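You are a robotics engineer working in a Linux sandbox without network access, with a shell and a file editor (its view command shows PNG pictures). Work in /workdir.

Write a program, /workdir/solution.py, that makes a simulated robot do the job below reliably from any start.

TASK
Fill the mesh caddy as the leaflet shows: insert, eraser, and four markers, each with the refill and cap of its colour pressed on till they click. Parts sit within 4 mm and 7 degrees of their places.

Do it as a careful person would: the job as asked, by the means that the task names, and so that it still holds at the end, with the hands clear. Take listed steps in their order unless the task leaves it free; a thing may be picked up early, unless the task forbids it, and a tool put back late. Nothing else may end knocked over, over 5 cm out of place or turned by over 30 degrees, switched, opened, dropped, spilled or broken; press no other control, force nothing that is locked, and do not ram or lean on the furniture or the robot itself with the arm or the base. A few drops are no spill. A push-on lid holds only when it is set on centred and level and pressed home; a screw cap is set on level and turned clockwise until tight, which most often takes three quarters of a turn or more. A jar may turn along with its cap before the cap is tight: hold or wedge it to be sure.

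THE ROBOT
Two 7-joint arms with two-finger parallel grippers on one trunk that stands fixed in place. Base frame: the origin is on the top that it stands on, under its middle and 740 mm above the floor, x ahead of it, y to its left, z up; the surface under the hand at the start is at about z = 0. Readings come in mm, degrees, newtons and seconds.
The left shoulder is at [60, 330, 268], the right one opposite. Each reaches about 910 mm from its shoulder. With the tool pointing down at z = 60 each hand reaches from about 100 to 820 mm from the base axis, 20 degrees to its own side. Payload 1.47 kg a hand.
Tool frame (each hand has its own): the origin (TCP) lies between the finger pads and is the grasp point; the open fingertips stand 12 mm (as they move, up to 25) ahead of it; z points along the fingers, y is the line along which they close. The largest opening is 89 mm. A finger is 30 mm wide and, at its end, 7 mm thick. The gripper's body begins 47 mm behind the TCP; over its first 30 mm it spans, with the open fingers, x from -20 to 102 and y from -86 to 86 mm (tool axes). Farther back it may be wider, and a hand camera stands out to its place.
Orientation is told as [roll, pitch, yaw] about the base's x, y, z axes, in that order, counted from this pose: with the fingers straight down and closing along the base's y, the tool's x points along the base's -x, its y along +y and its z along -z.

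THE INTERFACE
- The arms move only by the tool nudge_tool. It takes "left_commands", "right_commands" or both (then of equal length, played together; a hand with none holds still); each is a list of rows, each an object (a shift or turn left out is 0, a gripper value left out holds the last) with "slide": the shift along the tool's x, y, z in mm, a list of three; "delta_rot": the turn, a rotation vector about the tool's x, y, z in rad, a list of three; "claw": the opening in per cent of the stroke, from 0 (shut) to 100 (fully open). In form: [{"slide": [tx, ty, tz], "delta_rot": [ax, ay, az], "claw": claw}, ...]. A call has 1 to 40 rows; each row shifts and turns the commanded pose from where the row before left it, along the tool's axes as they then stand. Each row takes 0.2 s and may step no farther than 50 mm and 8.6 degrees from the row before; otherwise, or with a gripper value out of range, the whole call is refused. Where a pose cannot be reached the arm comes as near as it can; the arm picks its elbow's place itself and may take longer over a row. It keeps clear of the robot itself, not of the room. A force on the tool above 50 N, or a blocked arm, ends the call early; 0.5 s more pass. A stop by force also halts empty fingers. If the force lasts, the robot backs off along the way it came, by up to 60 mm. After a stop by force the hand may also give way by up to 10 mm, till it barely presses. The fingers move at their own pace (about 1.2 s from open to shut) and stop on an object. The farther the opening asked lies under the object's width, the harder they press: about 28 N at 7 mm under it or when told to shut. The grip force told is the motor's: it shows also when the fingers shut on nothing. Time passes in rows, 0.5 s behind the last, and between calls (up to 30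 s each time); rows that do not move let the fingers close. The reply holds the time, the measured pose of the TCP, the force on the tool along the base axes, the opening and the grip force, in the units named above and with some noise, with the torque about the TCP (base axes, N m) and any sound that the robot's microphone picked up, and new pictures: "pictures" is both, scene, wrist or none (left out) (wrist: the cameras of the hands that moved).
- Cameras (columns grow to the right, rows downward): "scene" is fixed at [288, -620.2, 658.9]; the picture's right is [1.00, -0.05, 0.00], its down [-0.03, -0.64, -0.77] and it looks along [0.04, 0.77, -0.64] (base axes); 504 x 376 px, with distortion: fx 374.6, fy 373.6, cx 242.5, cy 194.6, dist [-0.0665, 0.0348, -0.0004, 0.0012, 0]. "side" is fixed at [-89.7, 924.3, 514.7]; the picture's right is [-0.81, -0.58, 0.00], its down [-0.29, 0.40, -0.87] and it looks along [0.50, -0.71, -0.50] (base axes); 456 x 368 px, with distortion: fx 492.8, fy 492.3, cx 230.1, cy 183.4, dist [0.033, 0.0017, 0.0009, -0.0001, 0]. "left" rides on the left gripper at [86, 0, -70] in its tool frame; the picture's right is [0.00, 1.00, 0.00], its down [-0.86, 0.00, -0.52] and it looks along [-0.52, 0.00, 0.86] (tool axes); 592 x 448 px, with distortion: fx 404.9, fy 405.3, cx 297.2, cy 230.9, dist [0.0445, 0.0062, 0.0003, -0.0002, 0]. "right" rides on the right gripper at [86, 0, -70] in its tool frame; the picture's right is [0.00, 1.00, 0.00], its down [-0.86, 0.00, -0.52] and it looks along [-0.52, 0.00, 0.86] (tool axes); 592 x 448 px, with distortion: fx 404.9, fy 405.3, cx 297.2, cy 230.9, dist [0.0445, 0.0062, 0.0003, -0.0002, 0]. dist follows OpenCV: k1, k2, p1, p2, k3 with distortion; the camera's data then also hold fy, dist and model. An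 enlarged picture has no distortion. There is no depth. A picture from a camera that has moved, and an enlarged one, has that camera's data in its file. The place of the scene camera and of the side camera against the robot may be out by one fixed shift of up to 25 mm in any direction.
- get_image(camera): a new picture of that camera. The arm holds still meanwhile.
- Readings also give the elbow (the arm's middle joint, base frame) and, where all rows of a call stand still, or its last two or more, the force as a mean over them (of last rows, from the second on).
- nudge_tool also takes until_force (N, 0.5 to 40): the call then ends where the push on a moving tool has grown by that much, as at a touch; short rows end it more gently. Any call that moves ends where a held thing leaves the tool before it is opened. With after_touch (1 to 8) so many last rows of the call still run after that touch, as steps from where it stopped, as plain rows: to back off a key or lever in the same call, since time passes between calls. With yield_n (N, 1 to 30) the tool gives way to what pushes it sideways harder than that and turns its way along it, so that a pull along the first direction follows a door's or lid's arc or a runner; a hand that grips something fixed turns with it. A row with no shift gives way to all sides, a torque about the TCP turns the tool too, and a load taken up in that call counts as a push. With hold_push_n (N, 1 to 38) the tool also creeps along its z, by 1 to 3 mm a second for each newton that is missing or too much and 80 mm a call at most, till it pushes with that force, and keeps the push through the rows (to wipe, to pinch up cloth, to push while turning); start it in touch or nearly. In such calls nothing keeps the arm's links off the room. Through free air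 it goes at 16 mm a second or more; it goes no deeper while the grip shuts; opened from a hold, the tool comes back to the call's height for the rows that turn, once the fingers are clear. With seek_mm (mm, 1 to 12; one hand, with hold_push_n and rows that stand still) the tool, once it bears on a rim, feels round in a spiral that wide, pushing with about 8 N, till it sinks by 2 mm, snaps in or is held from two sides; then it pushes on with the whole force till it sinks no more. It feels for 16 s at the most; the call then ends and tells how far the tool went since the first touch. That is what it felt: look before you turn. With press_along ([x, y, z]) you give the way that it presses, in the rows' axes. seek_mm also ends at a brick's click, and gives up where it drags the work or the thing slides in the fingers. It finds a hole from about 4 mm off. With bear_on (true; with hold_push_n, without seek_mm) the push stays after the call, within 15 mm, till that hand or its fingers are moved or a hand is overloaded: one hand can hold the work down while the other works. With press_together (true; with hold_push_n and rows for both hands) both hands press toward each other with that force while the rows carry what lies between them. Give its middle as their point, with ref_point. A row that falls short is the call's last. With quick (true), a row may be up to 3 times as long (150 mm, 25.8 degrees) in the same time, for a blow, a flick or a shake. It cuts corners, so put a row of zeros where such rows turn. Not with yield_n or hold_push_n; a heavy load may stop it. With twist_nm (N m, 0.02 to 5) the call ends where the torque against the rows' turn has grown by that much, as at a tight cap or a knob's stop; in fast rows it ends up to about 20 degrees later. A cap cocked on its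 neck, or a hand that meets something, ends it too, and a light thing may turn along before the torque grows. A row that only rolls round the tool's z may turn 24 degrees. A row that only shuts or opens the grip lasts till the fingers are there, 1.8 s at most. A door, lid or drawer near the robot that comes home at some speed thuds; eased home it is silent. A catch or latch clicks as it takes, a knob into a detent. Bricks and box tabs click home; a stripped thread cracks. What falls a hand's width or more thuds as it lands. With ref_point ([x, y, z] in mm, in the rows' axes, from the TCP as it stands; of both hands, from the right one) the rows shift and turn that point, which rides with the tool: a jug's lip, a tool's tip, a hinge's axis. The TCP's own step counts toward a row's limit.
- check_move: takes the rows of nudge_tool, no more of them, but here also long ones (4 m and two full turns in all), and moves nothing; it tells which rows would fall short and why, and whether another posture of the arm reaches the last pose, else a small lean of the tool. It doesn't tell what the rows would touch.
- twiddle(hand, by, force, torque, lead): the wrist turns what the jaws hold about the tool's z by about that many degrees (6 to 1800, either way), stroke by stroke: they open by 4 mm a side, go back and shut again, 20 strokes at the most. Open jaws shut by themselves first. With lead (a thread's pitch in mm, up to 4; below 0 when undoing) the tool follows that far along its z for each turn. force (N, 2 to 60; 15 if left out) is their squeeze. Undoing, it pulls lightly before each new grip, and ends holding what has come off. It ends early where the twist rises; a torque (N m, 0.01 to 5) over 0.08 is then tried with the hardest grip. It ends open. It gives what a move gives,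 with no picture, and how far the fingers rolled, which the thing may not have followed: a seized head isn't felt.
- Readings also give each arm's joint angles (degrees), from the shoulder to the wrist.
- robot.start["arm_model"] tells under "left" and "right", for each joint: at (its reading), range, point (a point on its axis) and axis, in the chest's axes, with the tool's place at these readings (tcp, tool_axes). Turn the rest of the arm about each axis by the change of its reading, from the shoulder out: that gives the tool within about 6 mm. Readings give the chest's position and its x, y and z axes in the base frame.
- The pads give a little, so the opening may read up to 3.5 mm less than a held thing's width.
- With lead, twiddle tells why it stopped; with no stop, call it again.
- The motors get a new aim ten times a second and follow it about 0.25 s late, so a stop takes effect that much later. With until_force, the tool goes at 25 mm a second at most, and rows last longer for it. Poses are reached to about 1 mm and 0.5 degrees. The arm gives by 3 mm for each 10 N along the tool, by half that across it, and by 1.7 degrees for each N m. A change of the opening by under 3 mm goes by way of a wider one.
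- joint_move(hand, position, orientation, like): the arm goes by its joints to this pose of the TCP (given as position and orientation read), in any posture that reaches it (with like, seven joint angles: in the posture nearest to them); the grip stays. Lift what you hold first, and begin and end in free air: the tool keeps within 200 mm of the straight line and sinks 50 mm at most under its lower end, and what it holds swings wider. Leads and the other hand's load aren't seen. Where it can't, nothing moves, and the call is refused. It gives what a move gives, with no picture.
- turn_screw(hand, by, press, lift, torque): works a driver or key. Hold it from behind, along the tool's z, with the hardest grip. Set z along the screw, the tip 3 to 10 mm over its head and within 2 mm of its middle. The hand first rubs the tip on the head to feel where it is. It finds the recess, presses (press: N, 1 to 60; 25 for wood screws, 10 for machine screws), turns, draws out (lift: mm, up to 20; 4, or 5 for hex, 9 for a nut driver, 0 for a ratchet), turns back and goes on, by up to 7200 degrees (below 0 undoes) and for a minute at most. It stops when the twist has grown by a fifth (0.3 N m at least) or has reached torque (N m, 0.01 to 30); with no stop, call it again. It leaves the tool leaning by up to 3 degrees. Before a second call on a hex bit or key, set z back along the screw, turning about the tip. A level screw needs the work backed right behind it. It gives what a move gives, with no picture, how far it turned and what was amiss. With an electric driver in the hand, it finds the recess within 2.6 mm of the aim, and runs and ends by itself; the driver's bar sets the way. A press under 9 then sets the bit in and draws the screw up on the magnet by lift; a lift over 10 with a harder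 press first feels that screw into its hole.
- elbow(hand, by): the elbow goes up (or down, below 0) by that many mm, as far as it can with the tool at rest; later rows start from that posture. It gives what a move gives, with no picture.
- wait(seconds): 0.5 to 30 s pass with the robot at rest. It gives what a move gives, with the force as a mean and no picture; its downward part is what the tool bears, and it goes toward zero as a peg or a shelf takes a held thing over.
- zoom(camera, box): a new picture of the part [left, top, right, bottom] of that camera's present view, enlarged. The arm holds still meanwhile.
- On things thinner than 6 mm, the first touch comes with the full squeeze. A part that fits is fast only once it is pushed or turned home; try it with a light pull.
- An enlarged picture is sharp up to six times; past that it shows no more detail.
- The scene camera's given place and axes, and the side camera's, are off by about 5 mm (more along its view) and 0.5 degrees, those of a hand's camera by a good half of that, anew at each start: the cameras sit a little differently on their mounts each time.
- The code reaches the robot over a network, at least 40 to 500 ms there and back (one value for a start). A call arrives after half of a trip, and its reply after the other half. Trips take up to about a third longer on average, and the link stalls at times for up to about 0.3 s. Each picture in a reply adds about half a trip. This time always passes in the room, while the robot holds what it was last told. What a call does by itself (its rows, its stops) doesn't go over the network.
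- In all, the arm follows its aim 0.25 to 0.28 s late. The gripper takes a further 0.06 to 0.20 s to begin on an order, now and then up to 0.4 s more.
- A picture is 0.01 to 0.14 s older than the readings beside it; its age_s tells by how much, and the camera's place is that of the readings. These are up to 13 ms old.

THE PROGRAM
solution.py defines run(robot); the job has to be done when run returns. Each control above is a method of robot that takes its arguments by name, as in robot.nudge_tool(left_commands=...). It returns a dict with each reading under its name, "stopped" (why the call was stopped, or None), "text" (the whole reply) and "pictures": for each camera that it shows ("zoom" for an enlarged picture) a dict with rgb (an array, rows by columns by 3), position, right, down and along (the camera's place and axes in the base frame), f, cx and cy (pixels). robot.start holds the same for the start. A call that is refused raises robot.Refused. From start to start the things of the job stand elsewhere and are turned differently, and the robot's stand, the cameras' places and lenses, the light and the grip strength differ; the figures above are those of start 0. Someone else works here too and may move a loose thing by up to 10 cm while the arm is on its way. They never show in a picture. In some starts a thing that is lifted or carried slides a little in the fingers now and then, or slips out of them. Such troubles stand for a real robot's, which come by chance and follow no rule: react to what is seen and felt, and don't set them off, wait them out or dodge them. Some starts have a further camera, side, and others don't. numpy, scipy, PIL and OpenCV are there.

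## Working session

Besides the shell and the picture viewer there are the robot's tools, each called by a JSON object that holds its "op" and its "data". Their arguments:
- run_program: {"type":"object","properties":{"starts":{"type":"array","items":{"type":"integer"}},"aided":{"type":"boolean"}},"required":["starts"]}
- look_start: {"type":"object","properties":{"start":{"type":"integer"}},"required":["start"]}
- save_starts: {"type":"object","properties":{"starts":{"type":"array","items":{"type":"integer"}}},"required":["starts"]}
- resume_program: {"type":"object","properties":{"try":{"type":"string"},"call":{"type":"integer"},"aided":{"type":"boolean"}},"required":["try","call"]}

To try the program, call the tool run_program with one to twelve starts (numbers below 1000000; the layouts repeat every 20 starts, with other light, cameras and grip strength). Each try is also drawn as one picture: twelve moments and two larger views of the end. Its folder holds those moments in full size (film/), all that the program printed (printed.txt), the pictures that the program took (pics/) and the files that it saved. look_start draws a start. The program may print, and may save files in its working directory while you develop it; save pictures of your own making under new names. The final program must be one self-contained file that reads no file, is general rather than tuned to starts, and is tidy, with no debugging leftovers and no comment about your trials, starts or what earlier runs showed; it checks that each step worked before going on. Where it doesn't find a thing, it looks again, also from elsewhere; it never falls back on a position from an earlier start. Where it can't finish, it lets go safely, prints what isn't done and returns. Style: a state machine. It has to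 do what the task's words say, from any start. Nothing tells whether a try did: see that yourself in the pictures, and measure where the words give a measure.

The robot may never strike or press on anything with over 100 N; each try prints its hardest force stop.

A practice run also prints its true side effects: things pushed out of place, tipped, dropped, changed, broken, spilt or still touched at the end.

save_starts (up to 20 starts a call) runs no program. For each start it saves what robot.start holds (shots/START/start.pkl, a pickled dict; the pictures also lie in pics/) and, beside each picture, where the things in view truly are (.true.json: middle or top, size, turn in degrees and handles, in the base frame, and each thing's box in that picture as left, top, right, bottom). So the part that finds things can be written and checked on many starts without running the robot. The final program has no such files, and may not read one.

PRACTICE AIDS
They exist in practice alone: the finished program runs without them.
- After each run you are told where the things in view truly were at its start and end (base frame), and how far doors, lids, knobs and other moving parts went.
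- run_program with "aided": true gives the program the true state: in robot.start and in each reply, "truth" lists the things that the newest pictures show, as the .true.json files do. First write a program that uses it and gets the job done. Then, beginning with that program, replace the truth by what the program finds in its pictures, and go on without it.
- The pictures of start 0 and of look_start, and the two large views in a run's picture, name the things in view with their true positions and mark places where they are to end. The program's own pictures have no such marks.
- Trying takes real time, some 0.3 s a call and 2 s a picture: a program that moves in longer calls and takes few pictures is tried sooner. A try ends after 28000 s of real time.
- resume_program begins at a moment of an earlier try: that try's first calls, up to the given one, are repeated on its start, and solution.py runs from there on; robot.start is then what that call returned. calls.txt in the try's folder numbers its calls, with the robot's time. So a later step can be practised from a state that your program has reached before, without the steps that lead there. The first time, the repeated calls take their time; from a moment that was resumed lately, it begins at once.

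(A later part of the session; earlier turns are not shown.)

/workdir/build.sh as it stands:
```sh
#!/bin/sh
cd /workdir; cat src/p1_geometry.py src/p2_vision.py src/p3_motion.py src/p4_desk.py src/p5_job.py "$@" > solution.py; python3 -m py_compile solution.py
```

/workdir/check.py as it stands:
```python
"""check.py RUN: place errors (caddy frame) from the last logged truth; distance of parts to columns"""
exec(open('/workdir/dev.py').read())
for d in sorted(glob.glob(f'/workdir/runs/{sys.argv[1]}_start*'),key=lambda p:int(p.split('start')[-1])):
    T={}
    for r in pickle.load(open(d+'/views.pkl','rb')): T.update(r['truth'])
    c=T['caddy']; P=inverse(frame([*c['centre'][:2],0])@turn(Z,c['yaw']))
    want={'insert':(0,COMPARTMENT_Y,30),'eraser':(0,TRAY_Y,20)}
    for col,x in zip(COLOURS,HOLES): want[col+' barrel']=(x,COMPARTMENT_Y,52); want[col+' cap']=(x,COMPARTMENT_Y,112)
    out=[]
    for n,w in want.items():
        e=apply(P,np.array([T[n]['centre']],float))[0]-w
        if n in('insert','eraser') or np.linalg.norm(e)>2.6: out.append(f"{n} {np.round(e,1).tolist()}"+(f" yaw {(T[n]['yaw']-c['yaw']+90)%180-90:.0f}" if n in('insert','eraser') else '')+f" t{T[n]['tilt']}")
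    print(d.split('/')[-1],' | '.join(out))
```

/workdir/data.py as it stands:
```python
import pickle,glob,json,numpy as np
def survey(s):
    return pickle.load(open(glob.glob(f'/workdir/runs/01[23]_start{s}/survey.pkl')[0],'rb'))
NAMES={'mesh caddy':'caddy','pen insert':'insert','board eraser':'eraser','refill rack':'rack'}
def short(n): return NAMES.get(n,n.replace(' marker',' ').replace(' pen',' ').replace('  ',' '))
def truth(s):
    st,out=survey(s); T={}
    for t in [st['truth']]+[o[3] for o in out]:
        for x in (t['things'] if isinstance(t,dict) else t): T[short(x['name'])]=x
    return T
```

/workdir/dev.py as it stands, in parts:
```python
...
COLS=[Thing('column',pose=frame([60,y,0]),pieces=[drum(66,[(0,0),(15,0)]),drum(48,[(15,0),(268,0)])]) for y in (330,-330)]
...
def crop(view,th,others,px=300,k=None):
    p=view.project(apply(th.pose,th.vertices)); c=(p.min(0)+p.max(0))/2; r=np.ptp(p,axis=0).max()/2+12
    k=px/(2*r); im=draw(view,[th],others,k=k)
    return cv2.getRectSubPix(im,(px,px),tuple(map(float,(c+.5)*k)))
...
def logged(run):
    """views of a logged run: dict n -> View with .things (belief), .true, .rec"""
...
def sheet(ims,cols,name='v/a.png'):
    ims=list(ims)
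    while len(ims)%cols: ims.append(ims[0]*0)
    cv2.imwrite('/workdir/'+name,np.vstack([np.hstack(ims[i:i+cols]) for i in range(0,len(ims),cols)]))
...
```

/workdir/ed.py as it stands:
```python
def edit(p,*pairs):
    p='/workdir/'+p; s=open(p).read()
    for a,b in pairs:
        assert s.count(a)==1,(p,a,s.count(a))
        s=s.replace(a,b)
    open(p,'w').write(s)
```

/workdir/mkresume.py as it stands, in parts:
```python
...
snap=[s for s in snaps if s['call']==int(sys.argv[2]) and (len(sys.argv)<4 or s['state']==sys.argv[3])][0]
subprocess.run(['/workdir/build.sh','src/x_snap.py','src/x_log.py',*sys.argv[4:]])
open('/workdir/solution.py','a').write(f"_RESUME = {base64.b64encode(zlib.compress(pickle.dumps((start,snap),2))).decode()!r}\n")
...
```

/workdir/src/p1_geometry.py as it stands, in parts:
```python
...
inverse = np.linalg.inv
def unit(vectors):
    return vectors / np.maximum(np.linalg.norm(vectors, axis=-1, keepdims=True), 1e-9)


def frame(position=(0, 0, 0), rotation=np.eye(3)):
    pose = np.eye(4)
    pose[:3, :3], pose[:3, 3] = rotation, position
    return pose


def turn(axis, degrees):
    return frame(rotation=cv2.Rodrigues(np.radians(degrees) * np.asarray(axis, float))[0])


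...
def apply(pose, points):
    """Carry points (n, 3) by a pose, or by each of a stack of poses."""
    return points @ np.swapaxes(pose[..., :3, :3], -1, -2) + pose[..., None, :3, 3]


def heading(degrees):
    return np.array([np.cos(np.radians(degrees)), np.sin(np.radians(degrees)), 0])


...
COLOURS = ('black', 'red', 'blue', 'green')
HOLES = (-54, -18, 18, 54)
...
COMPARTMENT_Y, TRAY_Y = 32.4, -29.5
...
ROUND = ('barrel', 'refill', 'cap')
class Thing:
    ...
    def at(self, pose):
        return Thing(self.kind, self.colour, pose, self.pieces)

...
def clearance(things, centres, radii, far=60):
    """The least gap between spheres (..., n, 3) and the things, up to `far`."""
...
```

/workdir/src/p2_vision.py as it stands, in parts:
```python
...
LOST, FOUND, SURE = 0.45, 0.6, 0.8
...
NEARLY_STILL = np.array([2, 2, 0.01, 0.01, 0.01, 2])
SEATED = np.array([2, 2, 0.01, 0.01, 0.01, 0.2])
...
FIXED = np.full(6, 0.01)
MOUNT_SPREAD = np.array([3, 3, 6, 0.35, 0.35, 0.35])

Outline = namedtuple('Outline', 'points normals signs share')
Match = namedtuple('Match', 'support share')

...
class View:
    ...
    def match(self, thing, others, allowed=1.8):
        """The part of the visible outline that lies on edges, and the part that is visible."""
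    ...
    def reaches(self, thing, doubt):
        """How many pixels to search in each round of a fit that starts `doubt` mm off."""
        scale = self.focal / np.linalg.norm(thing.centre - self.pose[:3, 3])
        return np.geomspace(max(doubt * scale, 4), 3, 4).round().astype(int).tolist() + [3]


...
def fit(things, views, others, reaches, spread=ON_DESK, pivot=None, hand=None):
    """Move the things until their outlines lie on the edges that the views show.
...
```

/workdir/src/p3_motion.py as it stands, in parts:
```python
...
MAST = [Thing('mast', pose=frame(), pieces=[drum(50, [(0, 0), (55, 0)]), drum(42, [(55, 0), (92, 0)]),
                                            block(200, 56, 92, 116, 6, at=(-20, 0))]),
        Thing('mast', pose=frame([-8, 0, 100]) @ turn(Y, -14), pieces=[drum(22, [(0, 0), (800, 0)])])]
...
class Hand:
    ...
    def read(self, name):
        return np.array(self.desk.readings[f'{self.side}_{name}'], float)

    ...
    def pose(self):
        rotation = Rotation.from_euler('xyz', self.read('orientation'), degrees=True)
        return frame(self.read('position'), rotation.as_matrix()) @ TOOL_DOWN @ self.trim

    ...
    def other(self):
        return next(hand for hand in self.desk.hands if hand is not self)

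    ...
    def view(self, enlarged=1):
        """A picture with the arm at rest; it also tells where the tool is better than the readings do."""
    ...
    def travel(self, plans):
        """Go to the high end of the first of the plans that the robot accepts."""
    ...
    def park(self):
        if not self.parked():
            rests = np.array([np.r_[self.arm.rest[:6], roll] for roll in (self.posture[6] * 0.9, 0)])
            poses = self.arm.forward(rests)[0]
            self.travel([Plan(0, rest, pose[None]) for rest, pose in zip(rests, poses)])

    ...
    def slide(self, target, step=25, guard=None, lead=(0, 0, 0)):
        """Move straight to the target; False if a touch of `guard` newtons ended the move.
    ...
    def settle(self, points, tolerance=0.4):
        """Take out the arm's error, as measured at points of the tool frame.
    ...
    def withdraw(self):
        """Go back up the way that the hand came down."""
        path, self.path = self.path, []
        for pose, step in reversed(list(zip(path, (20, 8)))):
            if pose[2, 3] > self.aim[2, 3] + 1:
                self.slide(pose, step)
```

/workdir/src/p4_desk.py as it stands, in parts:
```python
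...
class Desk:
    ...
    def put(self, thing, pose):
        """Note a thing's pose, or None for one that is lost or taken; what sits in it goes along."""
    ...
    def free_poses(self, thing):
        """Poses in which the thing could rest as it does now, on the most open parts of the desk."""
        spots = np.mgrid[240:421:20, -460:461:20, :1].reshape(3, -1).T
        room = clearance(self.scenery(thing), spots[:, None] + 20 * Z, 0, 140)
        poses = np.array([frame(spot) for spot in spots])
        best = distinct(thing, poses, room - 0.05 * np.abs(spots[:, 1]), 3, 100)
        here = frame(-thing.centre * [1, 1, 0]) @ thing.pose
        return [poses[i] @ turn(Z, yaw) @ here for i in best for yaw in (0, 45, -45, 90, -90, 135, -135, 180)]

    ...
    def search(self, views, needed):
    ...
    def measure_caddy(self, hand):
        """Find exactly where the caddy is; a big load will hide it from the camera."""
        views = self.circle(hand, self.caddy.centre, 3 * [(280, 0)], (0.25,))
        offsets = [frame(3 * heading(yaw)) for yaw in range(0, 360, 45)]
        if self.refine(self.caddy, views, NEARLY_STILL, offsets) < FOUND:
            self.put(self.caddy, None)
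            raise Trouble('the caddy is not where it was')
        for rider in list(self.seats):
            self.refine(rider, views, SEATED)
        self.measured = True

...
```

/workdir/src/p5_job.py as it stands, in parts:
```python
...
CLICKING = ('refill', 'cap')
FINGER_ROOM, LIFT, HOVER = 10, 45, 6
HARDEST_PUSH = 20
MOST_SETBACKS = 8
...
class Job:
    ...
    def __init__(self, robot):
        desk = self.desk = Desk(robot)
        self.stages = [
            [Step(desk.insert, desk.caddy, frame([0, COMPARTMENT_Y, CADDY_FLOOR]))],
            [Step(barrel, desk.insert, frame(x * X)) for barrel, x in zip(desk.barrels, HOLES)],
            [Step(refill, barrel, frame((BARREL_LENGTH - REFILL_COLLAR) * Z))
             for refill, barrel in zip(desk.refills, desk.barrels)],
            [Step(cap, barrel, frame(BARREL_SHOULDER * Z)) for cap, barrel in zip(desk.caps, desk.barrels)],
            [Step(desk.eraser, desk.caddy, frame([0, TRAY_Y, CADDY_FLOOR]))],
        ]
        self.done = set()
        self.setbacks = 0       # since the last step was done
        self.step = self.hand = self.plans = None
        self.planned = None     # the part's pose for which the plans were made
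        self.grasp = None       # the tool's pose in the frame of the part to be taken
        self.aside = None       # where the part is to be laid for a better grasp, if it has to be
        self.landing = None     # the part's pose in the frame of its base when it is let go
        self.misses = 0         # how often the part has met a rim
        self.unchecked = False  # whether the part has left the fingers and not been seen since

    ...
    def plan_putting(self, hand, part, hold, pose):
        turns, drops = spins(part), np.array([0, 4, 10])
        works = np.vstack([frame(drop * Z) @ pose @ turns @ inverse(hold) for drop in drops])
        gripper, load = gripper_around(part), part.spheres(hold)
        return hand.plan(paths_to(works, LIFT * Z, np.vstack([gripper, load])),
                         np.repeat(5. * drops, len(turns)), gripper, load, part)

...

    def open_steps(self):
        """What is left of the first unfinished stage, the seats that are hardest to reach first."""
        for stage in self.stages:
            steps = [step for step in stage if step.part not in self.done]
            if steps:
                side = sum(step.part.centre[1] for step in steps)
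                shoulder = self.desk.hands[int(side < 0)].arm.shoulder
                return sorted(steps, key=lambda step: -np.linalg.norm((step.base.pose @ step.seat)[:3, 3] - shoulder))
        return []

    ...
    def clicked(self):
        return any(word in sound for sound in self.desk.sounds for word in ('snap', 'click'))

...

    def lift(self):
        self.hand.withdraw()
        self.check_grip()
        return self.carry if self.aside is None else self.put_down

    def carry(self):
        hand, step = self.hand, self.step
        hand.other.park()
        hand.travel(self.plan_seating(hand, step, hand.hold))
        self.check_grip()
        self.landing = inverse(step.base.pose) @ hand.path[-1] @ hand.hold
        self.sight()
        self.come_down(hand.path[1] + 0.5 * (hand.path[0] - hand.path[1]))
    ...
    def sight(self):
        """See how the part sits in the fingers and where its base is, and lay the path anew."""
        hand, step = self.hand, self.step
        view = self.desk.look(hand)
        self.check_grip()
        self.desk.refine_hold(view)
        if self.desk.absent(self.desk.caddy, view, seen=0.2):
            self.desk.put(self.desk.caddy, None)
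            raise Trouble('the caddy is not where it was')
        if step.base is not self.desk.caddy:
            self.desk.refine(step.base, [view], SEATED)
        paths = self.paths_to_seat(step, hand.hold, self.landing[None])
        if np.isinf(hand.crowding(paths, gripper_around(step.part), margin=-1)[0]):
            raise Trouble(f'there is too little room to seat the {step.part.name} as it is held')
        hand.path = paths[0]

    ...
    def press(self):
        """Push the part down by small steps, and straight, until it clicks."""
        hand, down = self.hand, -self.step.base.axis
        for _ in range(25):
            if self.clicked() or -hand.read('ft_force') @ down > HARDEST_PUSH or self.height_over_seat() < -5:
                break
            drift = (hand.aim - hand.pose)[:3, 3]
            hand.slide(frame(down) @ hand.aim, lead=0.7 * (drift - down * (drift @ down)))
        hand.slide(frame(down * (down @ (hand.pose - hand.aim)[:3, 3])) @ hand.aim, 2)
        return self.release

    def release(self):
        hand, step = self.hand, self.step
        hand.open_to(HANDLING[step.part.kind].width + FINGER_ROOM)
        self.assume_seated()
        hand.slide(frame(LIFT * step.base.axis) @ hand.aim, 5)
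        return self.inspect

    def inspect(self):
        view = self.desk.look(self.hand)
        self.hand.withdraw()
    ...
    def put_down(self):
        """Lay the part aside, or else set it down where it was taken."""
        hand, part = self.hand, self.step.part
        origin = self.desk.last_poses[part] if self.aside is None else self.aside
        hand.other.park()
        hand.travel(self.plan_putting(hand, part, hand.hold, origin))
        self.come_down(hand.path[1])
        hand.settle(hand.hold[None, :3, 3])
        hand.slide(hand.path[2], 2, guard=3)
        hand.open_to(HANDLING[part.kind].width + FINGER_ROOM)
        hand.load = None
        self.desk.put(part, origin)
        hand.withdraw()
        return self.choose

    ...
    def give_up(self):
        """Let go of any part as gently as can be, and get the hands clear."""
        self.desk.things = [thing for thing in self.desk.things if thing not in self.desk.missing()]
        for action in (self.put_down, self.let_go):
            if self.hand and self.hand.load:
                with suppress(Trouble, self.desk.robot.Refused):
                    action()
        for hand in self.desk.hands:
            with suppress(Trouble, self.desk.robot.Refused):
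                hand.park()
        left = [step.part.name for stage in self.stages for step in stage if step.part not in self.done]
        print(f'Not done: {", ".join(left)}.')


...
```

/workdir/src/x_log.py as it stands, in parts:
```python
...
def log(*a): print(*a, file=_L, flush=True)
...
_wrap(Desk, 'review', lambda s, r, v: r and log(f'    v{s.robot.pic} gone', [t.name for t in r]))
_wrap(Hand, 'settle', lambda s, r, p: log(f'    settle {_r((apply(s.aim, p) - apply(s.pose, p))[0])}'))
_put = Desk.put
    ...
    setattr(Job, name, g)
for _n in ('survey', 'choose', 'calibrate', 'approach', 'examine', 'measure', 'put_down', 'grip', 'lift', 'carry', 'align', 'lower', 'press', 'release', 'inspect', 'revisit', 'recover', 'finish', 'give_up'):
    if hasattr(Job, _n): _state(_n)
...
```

```bash
cd /workdir && cat > t9.py <<'EOF'
exec(open('/workdir/dev.py').read())
import re
for d in sorted(glob.glob(f'/workdir/runs/{sys.argv[1]}_start*'),key=lambda p:int(p.split('start')[-1])):
    V=pickle.load(open(d+'/views.pkl','rb')); L=open(d+'/log.txt').read().splitlines()
    marks={}
    for a,b in zip(L,L[1:]):
        m=re.match(r'#\d+ \S+ \S+ inspect (.*?) (left|right)',a); k=re.match(r'\s+v(\d+) refine',b)
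        if m and k: marks[int(k[1])]=m[1]
    T={}; print(d.split('/')[-1]); last={}; out=[]
    for r in V:
        T.update(r['truth'])
        if r['n'] in marks:
            c=T['caddy']; P=inverse(frame([*c['centre'][:2],0])@turn(Z,c['yaw']))
            want={'insert':(0,COMPARTMENT_Y)}
            for col,x in zip(COLOURS,HOLES): want[col+' barrel']=(x,COMPARTMENT_Y)
            ch=[]
            for n,w in want.items():
                e=apply(P,np.array([T[n]['centre']],float))[0][:2]-w
                if np.abs(e).max()<8 and (n not in last or np.abs(e-last[n]).max()>1.2): ch.append(f'{n[:3]}{e[0]:+.1f},{e[1]:+.1f}'); last[n]=e
            if ch: out.append(f"[{marks[r['n']]}] "+' '.join(ch))
    print('   ',' '.join(out))
V=logged('022_start15'); sheet([crop(V[n],V[n].things['insert'],[],400) for n in range(7,13)],3)
EOF
python3 t9.py 022
```

```text
022_start1
    [insert] ins+0.1,+0.8 [black barrel] bla+1.1,+2.0 [red barrel] red-0.3,+1.9 [blue barrel] blu+1.2,+0.5 [green barrel] gre+0.6,+1.1 [red refill] red+1.1,+2.0 [green cap] ins-1.3,+0.8 bla-0.3,+2.0 red-0.3,+1.9 blu-0.2,+0.4 gre-2.2,+1.0 [red cap] red-3.1,+1.9 [black cap] bla-2.5,+1.3
022_start2
    [black barrel] ins-0.7,-0.1 bla-1.2,+1.0 [red barrel] ins-1.4,+1.1 red-1.8,+1.9 [blue barrel] blu+0.5,+2.0 [green barrel] gre-2.2,+2.4 [red refill] red-2.5,+3.1 [blue cap] ins-0.2,+1.8
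022_start3
    [insert] ins+0.5,-1.4 [black barrel] bla-0.6,-1.3 [red barrel] red-1.6,-0.7 [blue barrel] blu+0.5,-1.1 [green barrel] gre-0.5,-2.5 [blue cap] blu-1.6,-0.1 [red cap] red+0.4,-0.7 [black cap] bla-0.6,+0.7
022_start10
    [insert] ins+0.1,+0.2 [black barrel] bla-0.6,+0.1 [red barrel] red-0.6,+1.0 [blue barrel] blu-0.6,+1.9 [green barrel] gre+0.1,+1.5 [black refill] bla-1.0,+2.3 [green cap] ins+0.0,+1.4 red+0.9,+1.0
022_start13
    [insert] ins-0.5,+0.6 [black barrel] bla-0.7,+2.0 [red barrel] red-0.9,+2.1 [blue barrel] blu-0.1,-0.9 [green barrel] gre+0.7,+1.2 [green refill] gre+0.5,-0.2 [blue refill] blu-1.5,-0.6 [green cap] gre-1.3,+2.2 [black cap] bla-2.1,+2.3 [blue cap] blu-1.9,+1.6
022_start14
    [insert] ins+0.2,+0.8 [black barrel] bla+1.0,+0.5 [red barrel] red-0.5,+1.0 [blue barrel] blu+0.6,-0.3 [green barrel] gre+1.0,-0.3 [red refill] red+0.7,+1.7 [green cap] ins+0.9,-0.4 [blue cap] blu-0.1,+1.0 [red cap] ins+0.2,+0.8 red+0.0,+2.9 [black cap] bla+0.6,+2.7
022_start15
    [insert] ins+0.4,+0.0 [black barrel] bla+0.6,-1.5 [red barrel] red+0.1,-1.1 [blue barrel] blu-0.4,-0.7 [green barrel] gre-1.5,+0.5 [black cap] bla+0.9,-0.1 [green cap] gre-1.2,+1.9
022_start16
    [insert] ins-0.9,-0.8 [green barrel] ins+0.4,-0.5 gre+2.2,-0.9 [blue barrel] blu+0.8,-1.7 [red barrel] red+1.8,-0.4 [black barrel] bla+2.9,-2.8 [black refill] bla+0.4,-1.1 [red refill] red+2.1,-1.8 [green refill] gre+0.5,+0.2
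022_start17
    [insert] ins+0.2,-0.3 [green barrel] gre+0.5,+0.9 [blue barrel] blu+2.3,-0.7 [red barrel] red+2.2,-0.2 [black barrel] bla+2.0,-1.7 [red cap] red+3.1,-2.3
022_start18
    [insert] ins-0.2,+0.6 [green barrel] gre-1.1,+0.5 [blue barrel] blu-0.1,+0.2 [red barrel] red+1.9,-0.9 [black barrel] bla-1.2,+0.7 [black refill] bla+0.8,+0.8 [black cap] ins+1.9,-0.3 bla+1.9,-1.2 [red cap] red+3.0,-2.9 gre+0.9,-0.5 [blue cap] blu+0.9,-1.7
022_start19
    [insert] ins+1.3,-1.0 [green barrel] gre+0.5,+0.2 [blue barrel] blu+0.5,-0.3 [red barrel] red+1.3,-1.3 [black barrel] ins+1.0,+0.3 bla+0.9,-0.3 [green cap] ins-0.4,+0.0 gre-0.9,-0.1 [black cap] ins-0.1,-1.3 bla+0.7,-2.5 [eraser] red-0.1,-1.6 blu-0.9,-0.6
```

View /workdir/v/a.png

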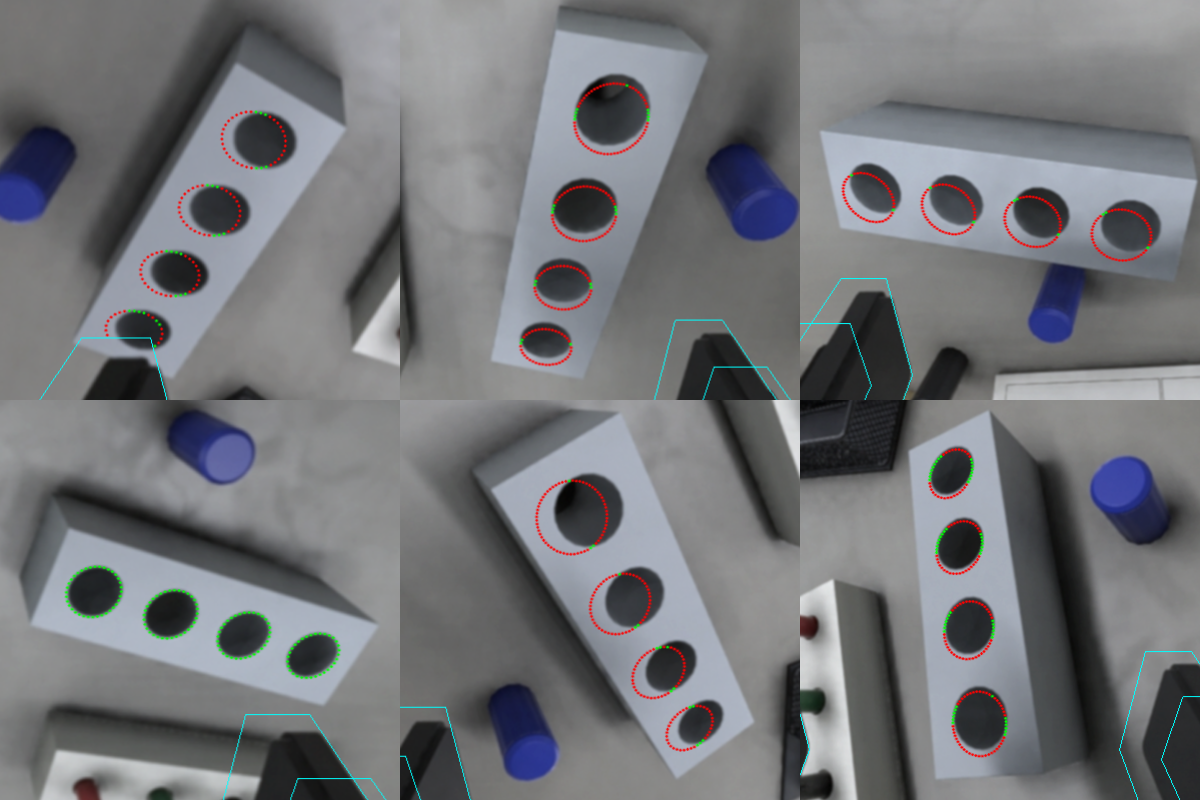

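```bash
cd /workdir && grep -h "refine black barrel" runs/022_start18/log.txt | cut -c1-120 | head -8; python3 - <<'EOF'
exec(open('/workdir/dev.py').read())
V=logged('022_start18'); ims=[]
for n in (54,55,56,57):
    v=V[n]; th=v.things['black barrel']; oth=[t for k,t in v.things.items() if k!='black barrel']
    ims.append(crop(v,th,oth,400))
for n in (54,55,56,57):
    v=V[n]; th=v.things['black barrel']; oth=[t for k,t in v.things.items() if k!='black barrel']
    t=th.at(frame((v.true['black barrel'].centre-th.centre)*[1,1,0])@th.pose); ims.append(crop(v,t,oth,400)); print(n,v.match(th,oth),v.match(t,oth))
sheet(ims,4)
EOF
```

```text
    v47 refine black barrel [0.84,1.00] [304.7,217.5,10.3] ERR[-0.3,-0.5,0.3] tilt 90.0/90
    v51 refine black barrel [1.00,0.59] [423.5,57.9,51.1] ERR[-1.5,-1.1,-0.9] tilt 0.8/0
    v54 refine black barrel [0.65,0.70] [424.8,56.1,51.6] ERR[-0.2,-2.9,-0.4] tilt 0.0/0
    v55 refine black barrel [0.67,0.59] [424.9,55.5,51.6] ERR[-0.1,-3.5,-0.4] tilt 0.0/0
    v56 refine black barrel [0.64,0.53] [425.0,55.2,51.6] ERR[-0.0,-3.8,-0.4] tilt 0.0/0
    v57 refine black barrel [0.62,0.53] [425.0,55.3,51.6] ERR[0.0,-3.7,-0.4] tilt 0.0/0
    v58 refine black barrel [0.63,0.53] [425.0,55.4,51.6] ERR[-0.0,-3.6,-0.4] tilt 0.0/0
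    v59 refine black barrel [0.65,0.53] [425.0,55.7,51.6] ERR[-0.0,-3.3,-0.4] tilt 0.0/0
54 Match(support=np.float64(0.43329735814423875), share=np.float64(0.6774193548387096)) Match(support=np.float64(0.8037072517157556), share=np.float64(0.6721311475409836))
55 Match(support=np.float64(0.6900042760216891), share=np.float64(0.5942028985507246)) Match(support=np.float64(0.7744219457683345), share=np.float64(0.6521739130434783))
56 Match(support=np.float64(0.6398807766069539), share=np.float64(0.5263157894736842)) Match(support=np.float64(0.8750321324444366), share=np.float64(0.5131578947368421))
57 Match(support=np.float64(0.6150987221047964), share=np.float64(0.5263157894736842)) Match(support=np.float64(0.8216756095832916), share=np.float64(0.5256410256410257))
```

View /workdir/v/a.png

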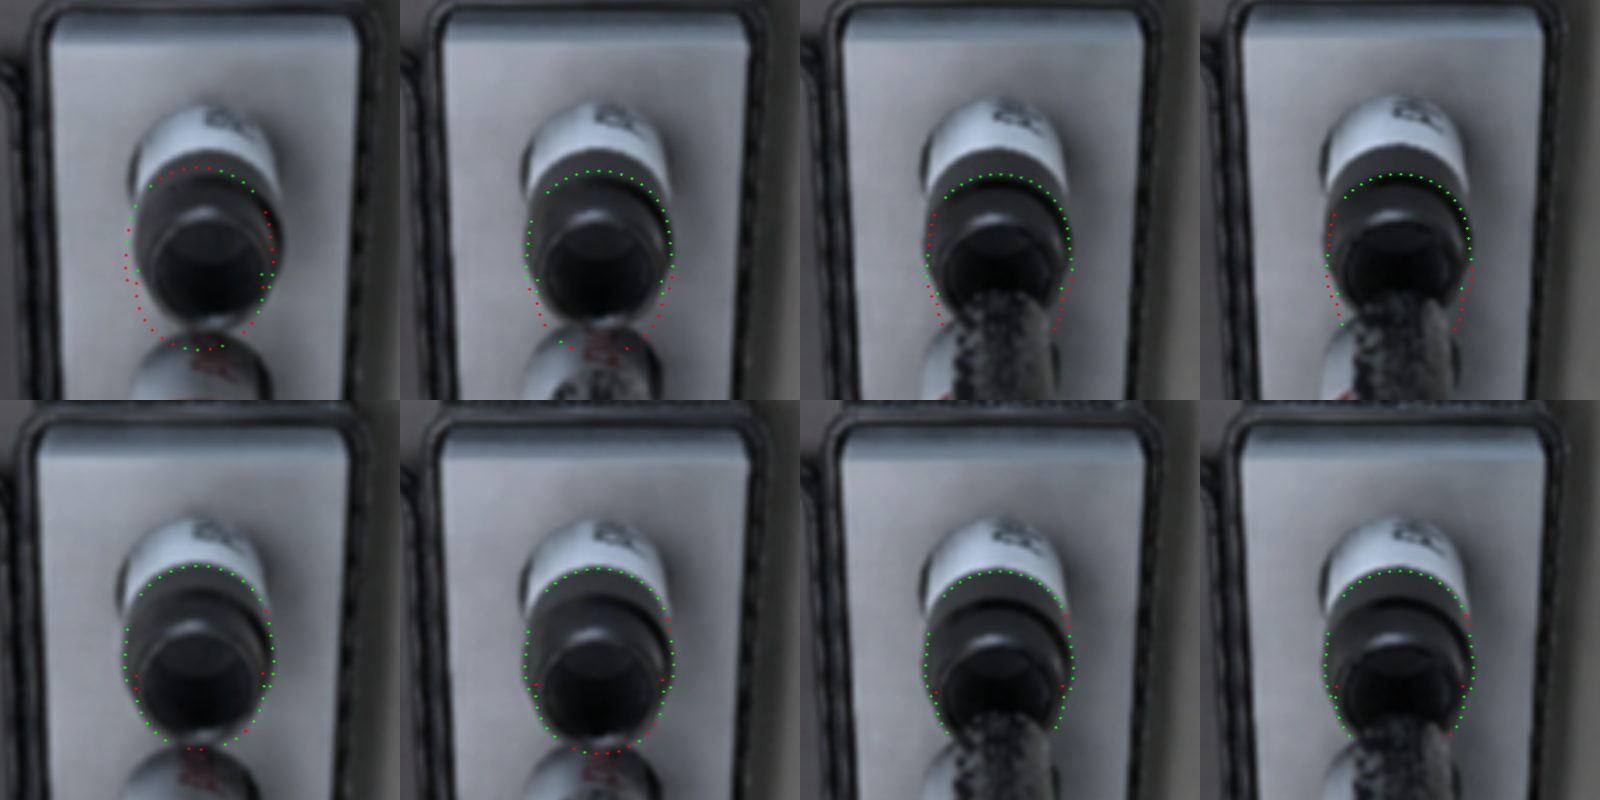

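```bash
cd /workdir && cat > t10.py <<'EOF'
exec(open('/workdir/dev.py').read())
RING=[frame(3*heading(y)) for y in range(0,360,45)]
def refine(thing,view,others,offsets,enough):
    tries=[]
    for o in (np.eye(4),*offsets):
        t=thing.at(thing.pose@o); fit([t],[view],others,view.reaches(t,3),SEATED); s,sh=view.match(t,others)
        tries.append((s*sh/max(sh,.25)-0.004*np.linalg.norm(o[:3,3]),t.centre))
        if tries[0][0]>enough: break
    q,c=max(tries,key=lambda r:r[0]); return q,(c if q>FOUND else thing.centre),tries[0][0],(tries[0][1] if tries[0][0]>FOUND else thing.centre)
res=[]
for d in sorted(glob.glob(f'/workdir/runs/{sys.argv[1]}_start*')):
    V=logged(d.split('/')[-1])
    for n,v in V.items():
        if not v.load or v.load.kind not in ROUND: continue
        b='insert' if v.load.kind=='barrel' else v.load.colour+' barrel'
        if b not in v.things or b not in v.true: continue
        th=v.things[b]; oth=[t for k,t in v.things.items() if k!=b]+MAST+COLS; tc=v.true[b].centre
        if np.linalg.norm(tc-th.centre)>8: continue
        q,c,q0,c0=refine(th,v,oth,RING,0.9)
        res.append((d[-10:],n,v.load.name,q0,np.linalg.norm((c0-tc)[:2]),q,np.linalg.norm((c-tc)[:2])))
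R=np.array([r[3:] for r in res]); print(len(R),'single: mean',R[:,1].mean().round(2),'>2:',(R[:,1]>2).sum(),' ring: mean',R[:,3].mean().round(2),'>2:',(R[:,3]>2).sum(),'multi',(R[:,0]<=.9).mean())
for r in res:
    if max(r[4],r[6])>2: print(r[:3],np.round(r[3:],2))
EOF
(OMP_NUM_THREADS=1 python3 t10.py 022 > v/m1.txt 2>&1 & OMP_NUM_THREADS=1 python3 t10.py 020 > v/m2.txt 2>&1; wait); cat v/m1.txt v/m2.txt
```

```text
404 single: mean 0.86 >2: 11  ring: mean 0.79 >2: 1 multi 0.5272277227722773
('22_start18', 54, 'black refill') [0.65 2.94 0.86 0.61]
('22_start18', 55, 'black refill') [0.68 3.5  0.82 0.45]
('22_start18', 56, 'black refill') [0.64 3.85 0.93 0.57]
('22_start18', 57, 'black refill') [0.63 3.69 0.94 0.69]
('22_start18', 58, 'black refill') [0.62 3.62 0.92 0.76]
('22_start18', 59, 'black refill') [0.65 3.34 0.89 0.99]
('22_start18', 60, 'black refill') [0.64 3.66 0.93 0.82]
('22_start18', 61, 'black refill') [0.64 3.48 0.91 0.96]
('22_start18', 62, 'black refill') [0.69 3.63 0.91 0.8 ]
('22_start18', 63, 'black refill') [0.68 3.37 0.92 0.85]
('22_start19', 43, 'red barrel') [0.94 2.11 0.94 2.11]
438 single: mean 0.89 >2: 16  ring: mean 0.87 >2: 14 multi 0.5616438356164384
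('020_start1', 56, 'green refill') [0.54 4.   0.87 0.56]
('20_start10', 72, 'black refill') [0.51 3.93 0.95 0.95]
('20_start10', 84, 'blue cap') [0.57 2.66 0.6  0.88]
('20_start11', 42, 'blue barrel') [0.   3.14 0.   3.14]
('20_start11', 43, 'blue barrel') [0.   3.14 0.   3.14]
('20_start12', 30, 'black barrel') [0.  2.5 0.  2.5]
('20_start12', 31, 'black barrel') [0.  2.5 0.  2.5]
('020_start4', 36, 'red barrel') [0.   2.07 0.   2.07]
('020_start4', 37, 'red barrel') [0.   2.07 0.   2.07]
('020_start5', 59, 'black barrel') [0.   2.09 0.   2.09]
('020_start5', 60, 'black barrel') [0.23 2.09 0.23 2.09]
('020_start5', 61, 'black barrel') [0.29 3.67 0.95 2.3 ]
('020_start5', 68, 'black barrel') [0.9  2.06 0.9  2.06]
('020_start6', 104, 'red cap') [0.49 5.94 0.51 5.94]
('020_start6', 110, 'blue cap') [0.69 1.29 0.72 2.02]
('020_start8', 48, 'green barrel') [0.42 2.09 0.42 2.09]
('020_start8', 90, 'blue cap') [0.25 4.43 0.39 4.43]
```

```bash
cd /workdir && cat > t11.py <<'EOF'
exec(open('/workdir/dev.py').read())
import re
for d in sorted(glob.glob(f'/workdir/runs/{sys.argv[1]}_start*'),key=lambda p:int(p.split('start')[-1])):
    L=open(d+'/log.txt').read().splitlines()
    i=[k for k,l in enumerate(L) if ' inspect eraser' in l]
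    if not i: continue
    c=np.array(eval(re.search(r'\] (\[.*?\]) ERR',L[i[-1]+1])[1]))
    R=pickle.load(open(d+'/views.pkl','rb'))[-1]; P=inverse(R['things']['caddy'])
    rel=[l for l in L if ' release eraser' in l][-1]
    print(d.split('/')[-1],(apply(P,c[None])[0]-[0,TRAY_Y,20]).round(1),rel[rel.index('over'):],L[i[-1]+1].split()[3], [l for l in L if ' align eraser' in l][-1].split()[-1])
EOF
python3 t11.py 022; python3 t11.py 020
```

```text
022_start2 [0.3 0.3 0.9] over=9.4 misses=0 [0.98,0.51] lean=-15
022_start3 [1.2 0.5 0.4] over=10.8 misses=2 [0.99,0.51] lean=-15
022_start10 [2.  0.2 0.6] over=9.3 misses=0 [0.98,0.51] lean=-15
022_start13 [0.2 1.2 0.2] over=10.6 misses=0 [0.98,0.51] lean=-15
022_start14 [ 1.   0.7 -0.4] over=11.4 misses=3 [0.99,0.50] lean=-15
022_start15 [0.9 2.6 0.4] over=10.3 misses=0 [0.98,0.51] lean=-15
022_start16 [0.5 0.5 0.4] over=8.9 misses=0 [1.00,0.79] lean=-14
022_start17 [-1.1  1.3 -0.1] over=10.0 misses=1 [0.95,0.51] lean=-15
022_start18 [-0.2  1.3  0.5] over=9.9 misses=0 [0.98,0.50] lean=-15
022_start19 [-1.2  1.1  0.2] over=11.2 misses=0 [0.98,0.51] lean=-15
020_start0 [-0.6  0.7 -0.1] over=11.4 misses=1 [1.0,0.52] lean=-0
020_start4 [0.5 0.4 0.1] over=8.7 misses=0 [0.99,0.52] lean=-0
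020_start5 [-0.4 -0.5 -0.1] over=9.2 misses=0 [0.99,0.52] lean=-0
020_start6 [-0.1  2.3  0.3] over=10.0 misses=0 [1.0,0.52] lean=0
020_start7 [-0.   0.3  0.4] over=8.7 misses=0 [0.99,0.52] lean=-0
020_start8 [0.4 0.1 0.6] over=9.1 misses=0 [1.0,0.52] lean=0
020_start9 [0.8 0.8 0.2] over=8.9 misses=0 [1.0,0.52] lean=0
020_start11 [0.2 0.4 0.2] over=8.7 misses=0 [0.99,0.52] lean=0
020_start12 [-0.1  1.3 -0.3] over=9.5 misses=0 [0.98,0.5] lean=-15
```

```bash
cd /workdir && python3 - <<'EOF'
from ed import edit
edit('src/p2_vision.py',("""MOUNT_SPREAD = np.array([3, 3, 6, 0.35, 0.35, 0.35])
""","""MOUNT_SPREAD = np.array([3, 3, 6, 0.35, 0.35, 0.35])
# Further starts for a fit, which may otherwise cling to a false edge close by.
AROUND = [frame(3 * heading(yaw)) for yaw in range(0, 360, 45)]
"""))
edit('src/p4_desk.py',
("""        offsets = [frame(3 * heading(yaw)) for yaw in range(0, 360, 45)]
        if self.refine(self.caddy, views, NEARLY_STILL, offsets) < FOUND:
""","""        if self.refine(self.caddy, views, NEARLY_STILL, AROUND) < FOUND:
"""),
("""        \"\"\"Poses in which the thing could rest as it does now, on the most open parts of the desk.\"\"\"
""","""        \"\"\"Poses like the thing's own on the most open parts of the desk, if it rests on the desk.\"\"\"
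        if apply(thing.pose, thing.vertices)[:, 2].min() > 2:
            return [thing.pose]
"""))
edit('src/p5_job.py',
("""FINGER_ROOM, LIFT, HOVER = 10, 45, 6
""","""FINGER_ROOM, COLUMN_ROOM, LIFT, HOVER = 10, 40, 45, 6
"""),
("""        self.done = set()
""","""        self.steps = {step.part: step for stage in self.stages for step in stage}
        self.done = set()
"""),
("""    def open_steps(self):
""","""    def place(self, thing):
        \"\"\"Where a thing belongs, going by the caddy's pose alone.\"\"\"
        step = self.steps.get(thing)
        return self.place(step.base) @ step.seat if step else thing.pose

    def open_steps(self):
"""),
("""                return sorted(steps, key=lambda step: -np.linalg.norm((step.base.pose @ step.seat)[:3, 3] - shoulder))
""","""                return sorted(steps, key=lambda step: -np.linalg.norm(self.place(step.part)[:3, 3] - shoulder))
"""),
("""    def lift(self):
        self.hand.withdraw()
""","""    def lift(self):
        \"\"\"Raise the part; one that lies at the foot of the arm is first drawn away from it.\"\"\"
        hand, column = self.hand, self.hand.arm.column
        part = hand.load.at(hand.aim @ hand.hold)
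        spheres = part.spheres(frame(30 * Z) @ part.pose)
        lack = COLUMN_ROOM - clearance([column], spheres[:, :3], spheres[:, 3])
        if lack > 0:
            shift = frame(lack * unit((part.centre - column.centre) * [1, 1, 0]))
            hand.slide(frame(2 * Z) @ shift @ hand.aim, 4)
            hand.path = shift @ hand.path
        hand.withdraw()
"""),
("""            self.desk.refine(step.base, [view], SEATED)
""","""            self.desk.refine(step.base, [view], SEATED, AROUND)
"""),
("""        hand.slide(frame(down * (down @ (hand.pose - hand.aim)[:3, 3])) @ hand.aim, 2)
        return self.release
""","""        hand.slide(frame(down * (down @ (hand.pose - hand.aim)[:3, 3])) @ hand.aim, 2)
        return self.centre if self.clicked() and self.desk.measured else self.release

    def centre(self):
        \"\"\"Carry the marker back to the middle of its place: pressing shifts it in its hole.\"\"\"
        hand, step = self.hand, self.step
        error = (self.place(step.part) - hand.aim @ hand.hold)[:3, 3] * [1, 1, 0]
        hand.slide(frame(np.clip(error, -3, 3) + Z) @ hand.aim, 2)
        hand.settle(hand.hold[None, :3, 3], 0.6)
        self.desk.put(step.base, self.place(step.base))
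        return self.release
"""),
("""        \"\"\"Lay the part aside, or else set it down where it was taken.\"\"\"
        hand, part = self.hand, self.step.part
        origin = self.desk.last_poses[part] if self.aside is None else self.aside
        hand.other.park()
        hand.travel(self.plan_putting(hand, part, hand.hold, origin))
""","""        \"\"\"Lay the part aside as it lay before, so that it can be taken anew.\"\"\"
        hand, part = self.hand, self.step.part
        spots = self.desk.free_poses(part.at(self.desk.last_poses[part]))
        hand.other.park()
        for spot in spots if self.aside is None else [self.aside, *spots]:
            plans = self.plan_putting(hand, part, hand.hold, spot)
            if plans:
                break
        hand.travel(plans)
"""),
("""        self.desk.put(part, origin)
""","""        self.desk.put(part, spot)
"""),
("""        left = [step.part.name for stage in self.stages for step in stage if step.part not in self.done]
        print(f'Not done: {", ".join(left)}.')
""","""        print(f'Not done: {", ".join(part.name for part in self.steps if part not in self.done)}.')
"""))
edit('src/x_log.py',("'press', 'release', 'inspect', 'revisit'","'press', 'centre', 'release', 'inspect', 'revisit'"),
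("lambda s, r, p: log(f'    settle","lambda s, r, p, *a: log(f'    settle"))
EOF
grep -n "approach" src/p5_job.py | head; (OMP_NUM_THREADS=1 python3 mock.py 1 carry:eraser:slide carry:eraser:movecaddy carry:green-cap:dropin > v/m1.txt 2>&1 &  OMP_NUM_THREADS=1 python3 mock.py 5 carry:insert:movecaddy lift:blue-refill:drop carry:red-barrel:drop > v/m2.txt 2>&1; wait); cat v/m1.txt v/m2.txt
```

```text
244:                return self.approach if self.desk.measured and self.step.base is not self.desk.caddy else self.measure
265:        return self.approach
267:    def approach(self):
   survey  0s
   measure insert 16s
   put_down green barrel 44s
 EVENT ['carry', 'green cap', 'dropin'] green cap
Setback: the green cap is not in the fingers.
   revisit green cap 80s
Setback: the green cap is not in the green barrel.
   survey green cap 81s
   measure eraser 107s
 EVENT ['carry', 'eraser', 'slide'] eraser
 EVENT ['carry', 'eraser', 'movecaddy'] eraser
Setback: the caddy is not where it was.
   survey eraser 116s
   put_down eraser 118s
   measure eraser 119s
The caddy is filled.
['1', 'carry:eraser:slide', 'carry:eraser:movecaddy', 'carry:green-cap:dropin'] 126s 568 calls; not seated: []
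   survey  0s
   measure insert 14s
 EVENT ['carry', 'insert', 'movecaddy'] insert
Setback: the caddy is not where it was.
   survey insert 18s
   put_down insert 20s
Setback: the views of the right camera do not agree.
   survey insert 23s
   measure insert 29s
 EVENT ['carry', 'red barrel', 'drop'] red barrel
Setback: the red barrel is not in the fingers.
   revisit red barrel 45s
Setback: the red barrel is not in the insert.
   survey red barrel 46s
 EVENT ['lift', 'blue refill', 'drop'] blue refill
Setback: the blue refill is not in the fingers.
   revisit blue refill 76s
Setback: the blue refill is not in the blue barrel.
   survey blue refill 77s
   measure eraser 119s
The caddy is filled.
['5', 'carry:insert:movecaddy', 'lift:blue-refill:drop', 'carry:red-barrel:drop'] 126s 634 calls; not seated: []
```

```bash
cd /workdir && ./build.sh src/x_snap.py src/x_log.py
```

```text
(no output)
```

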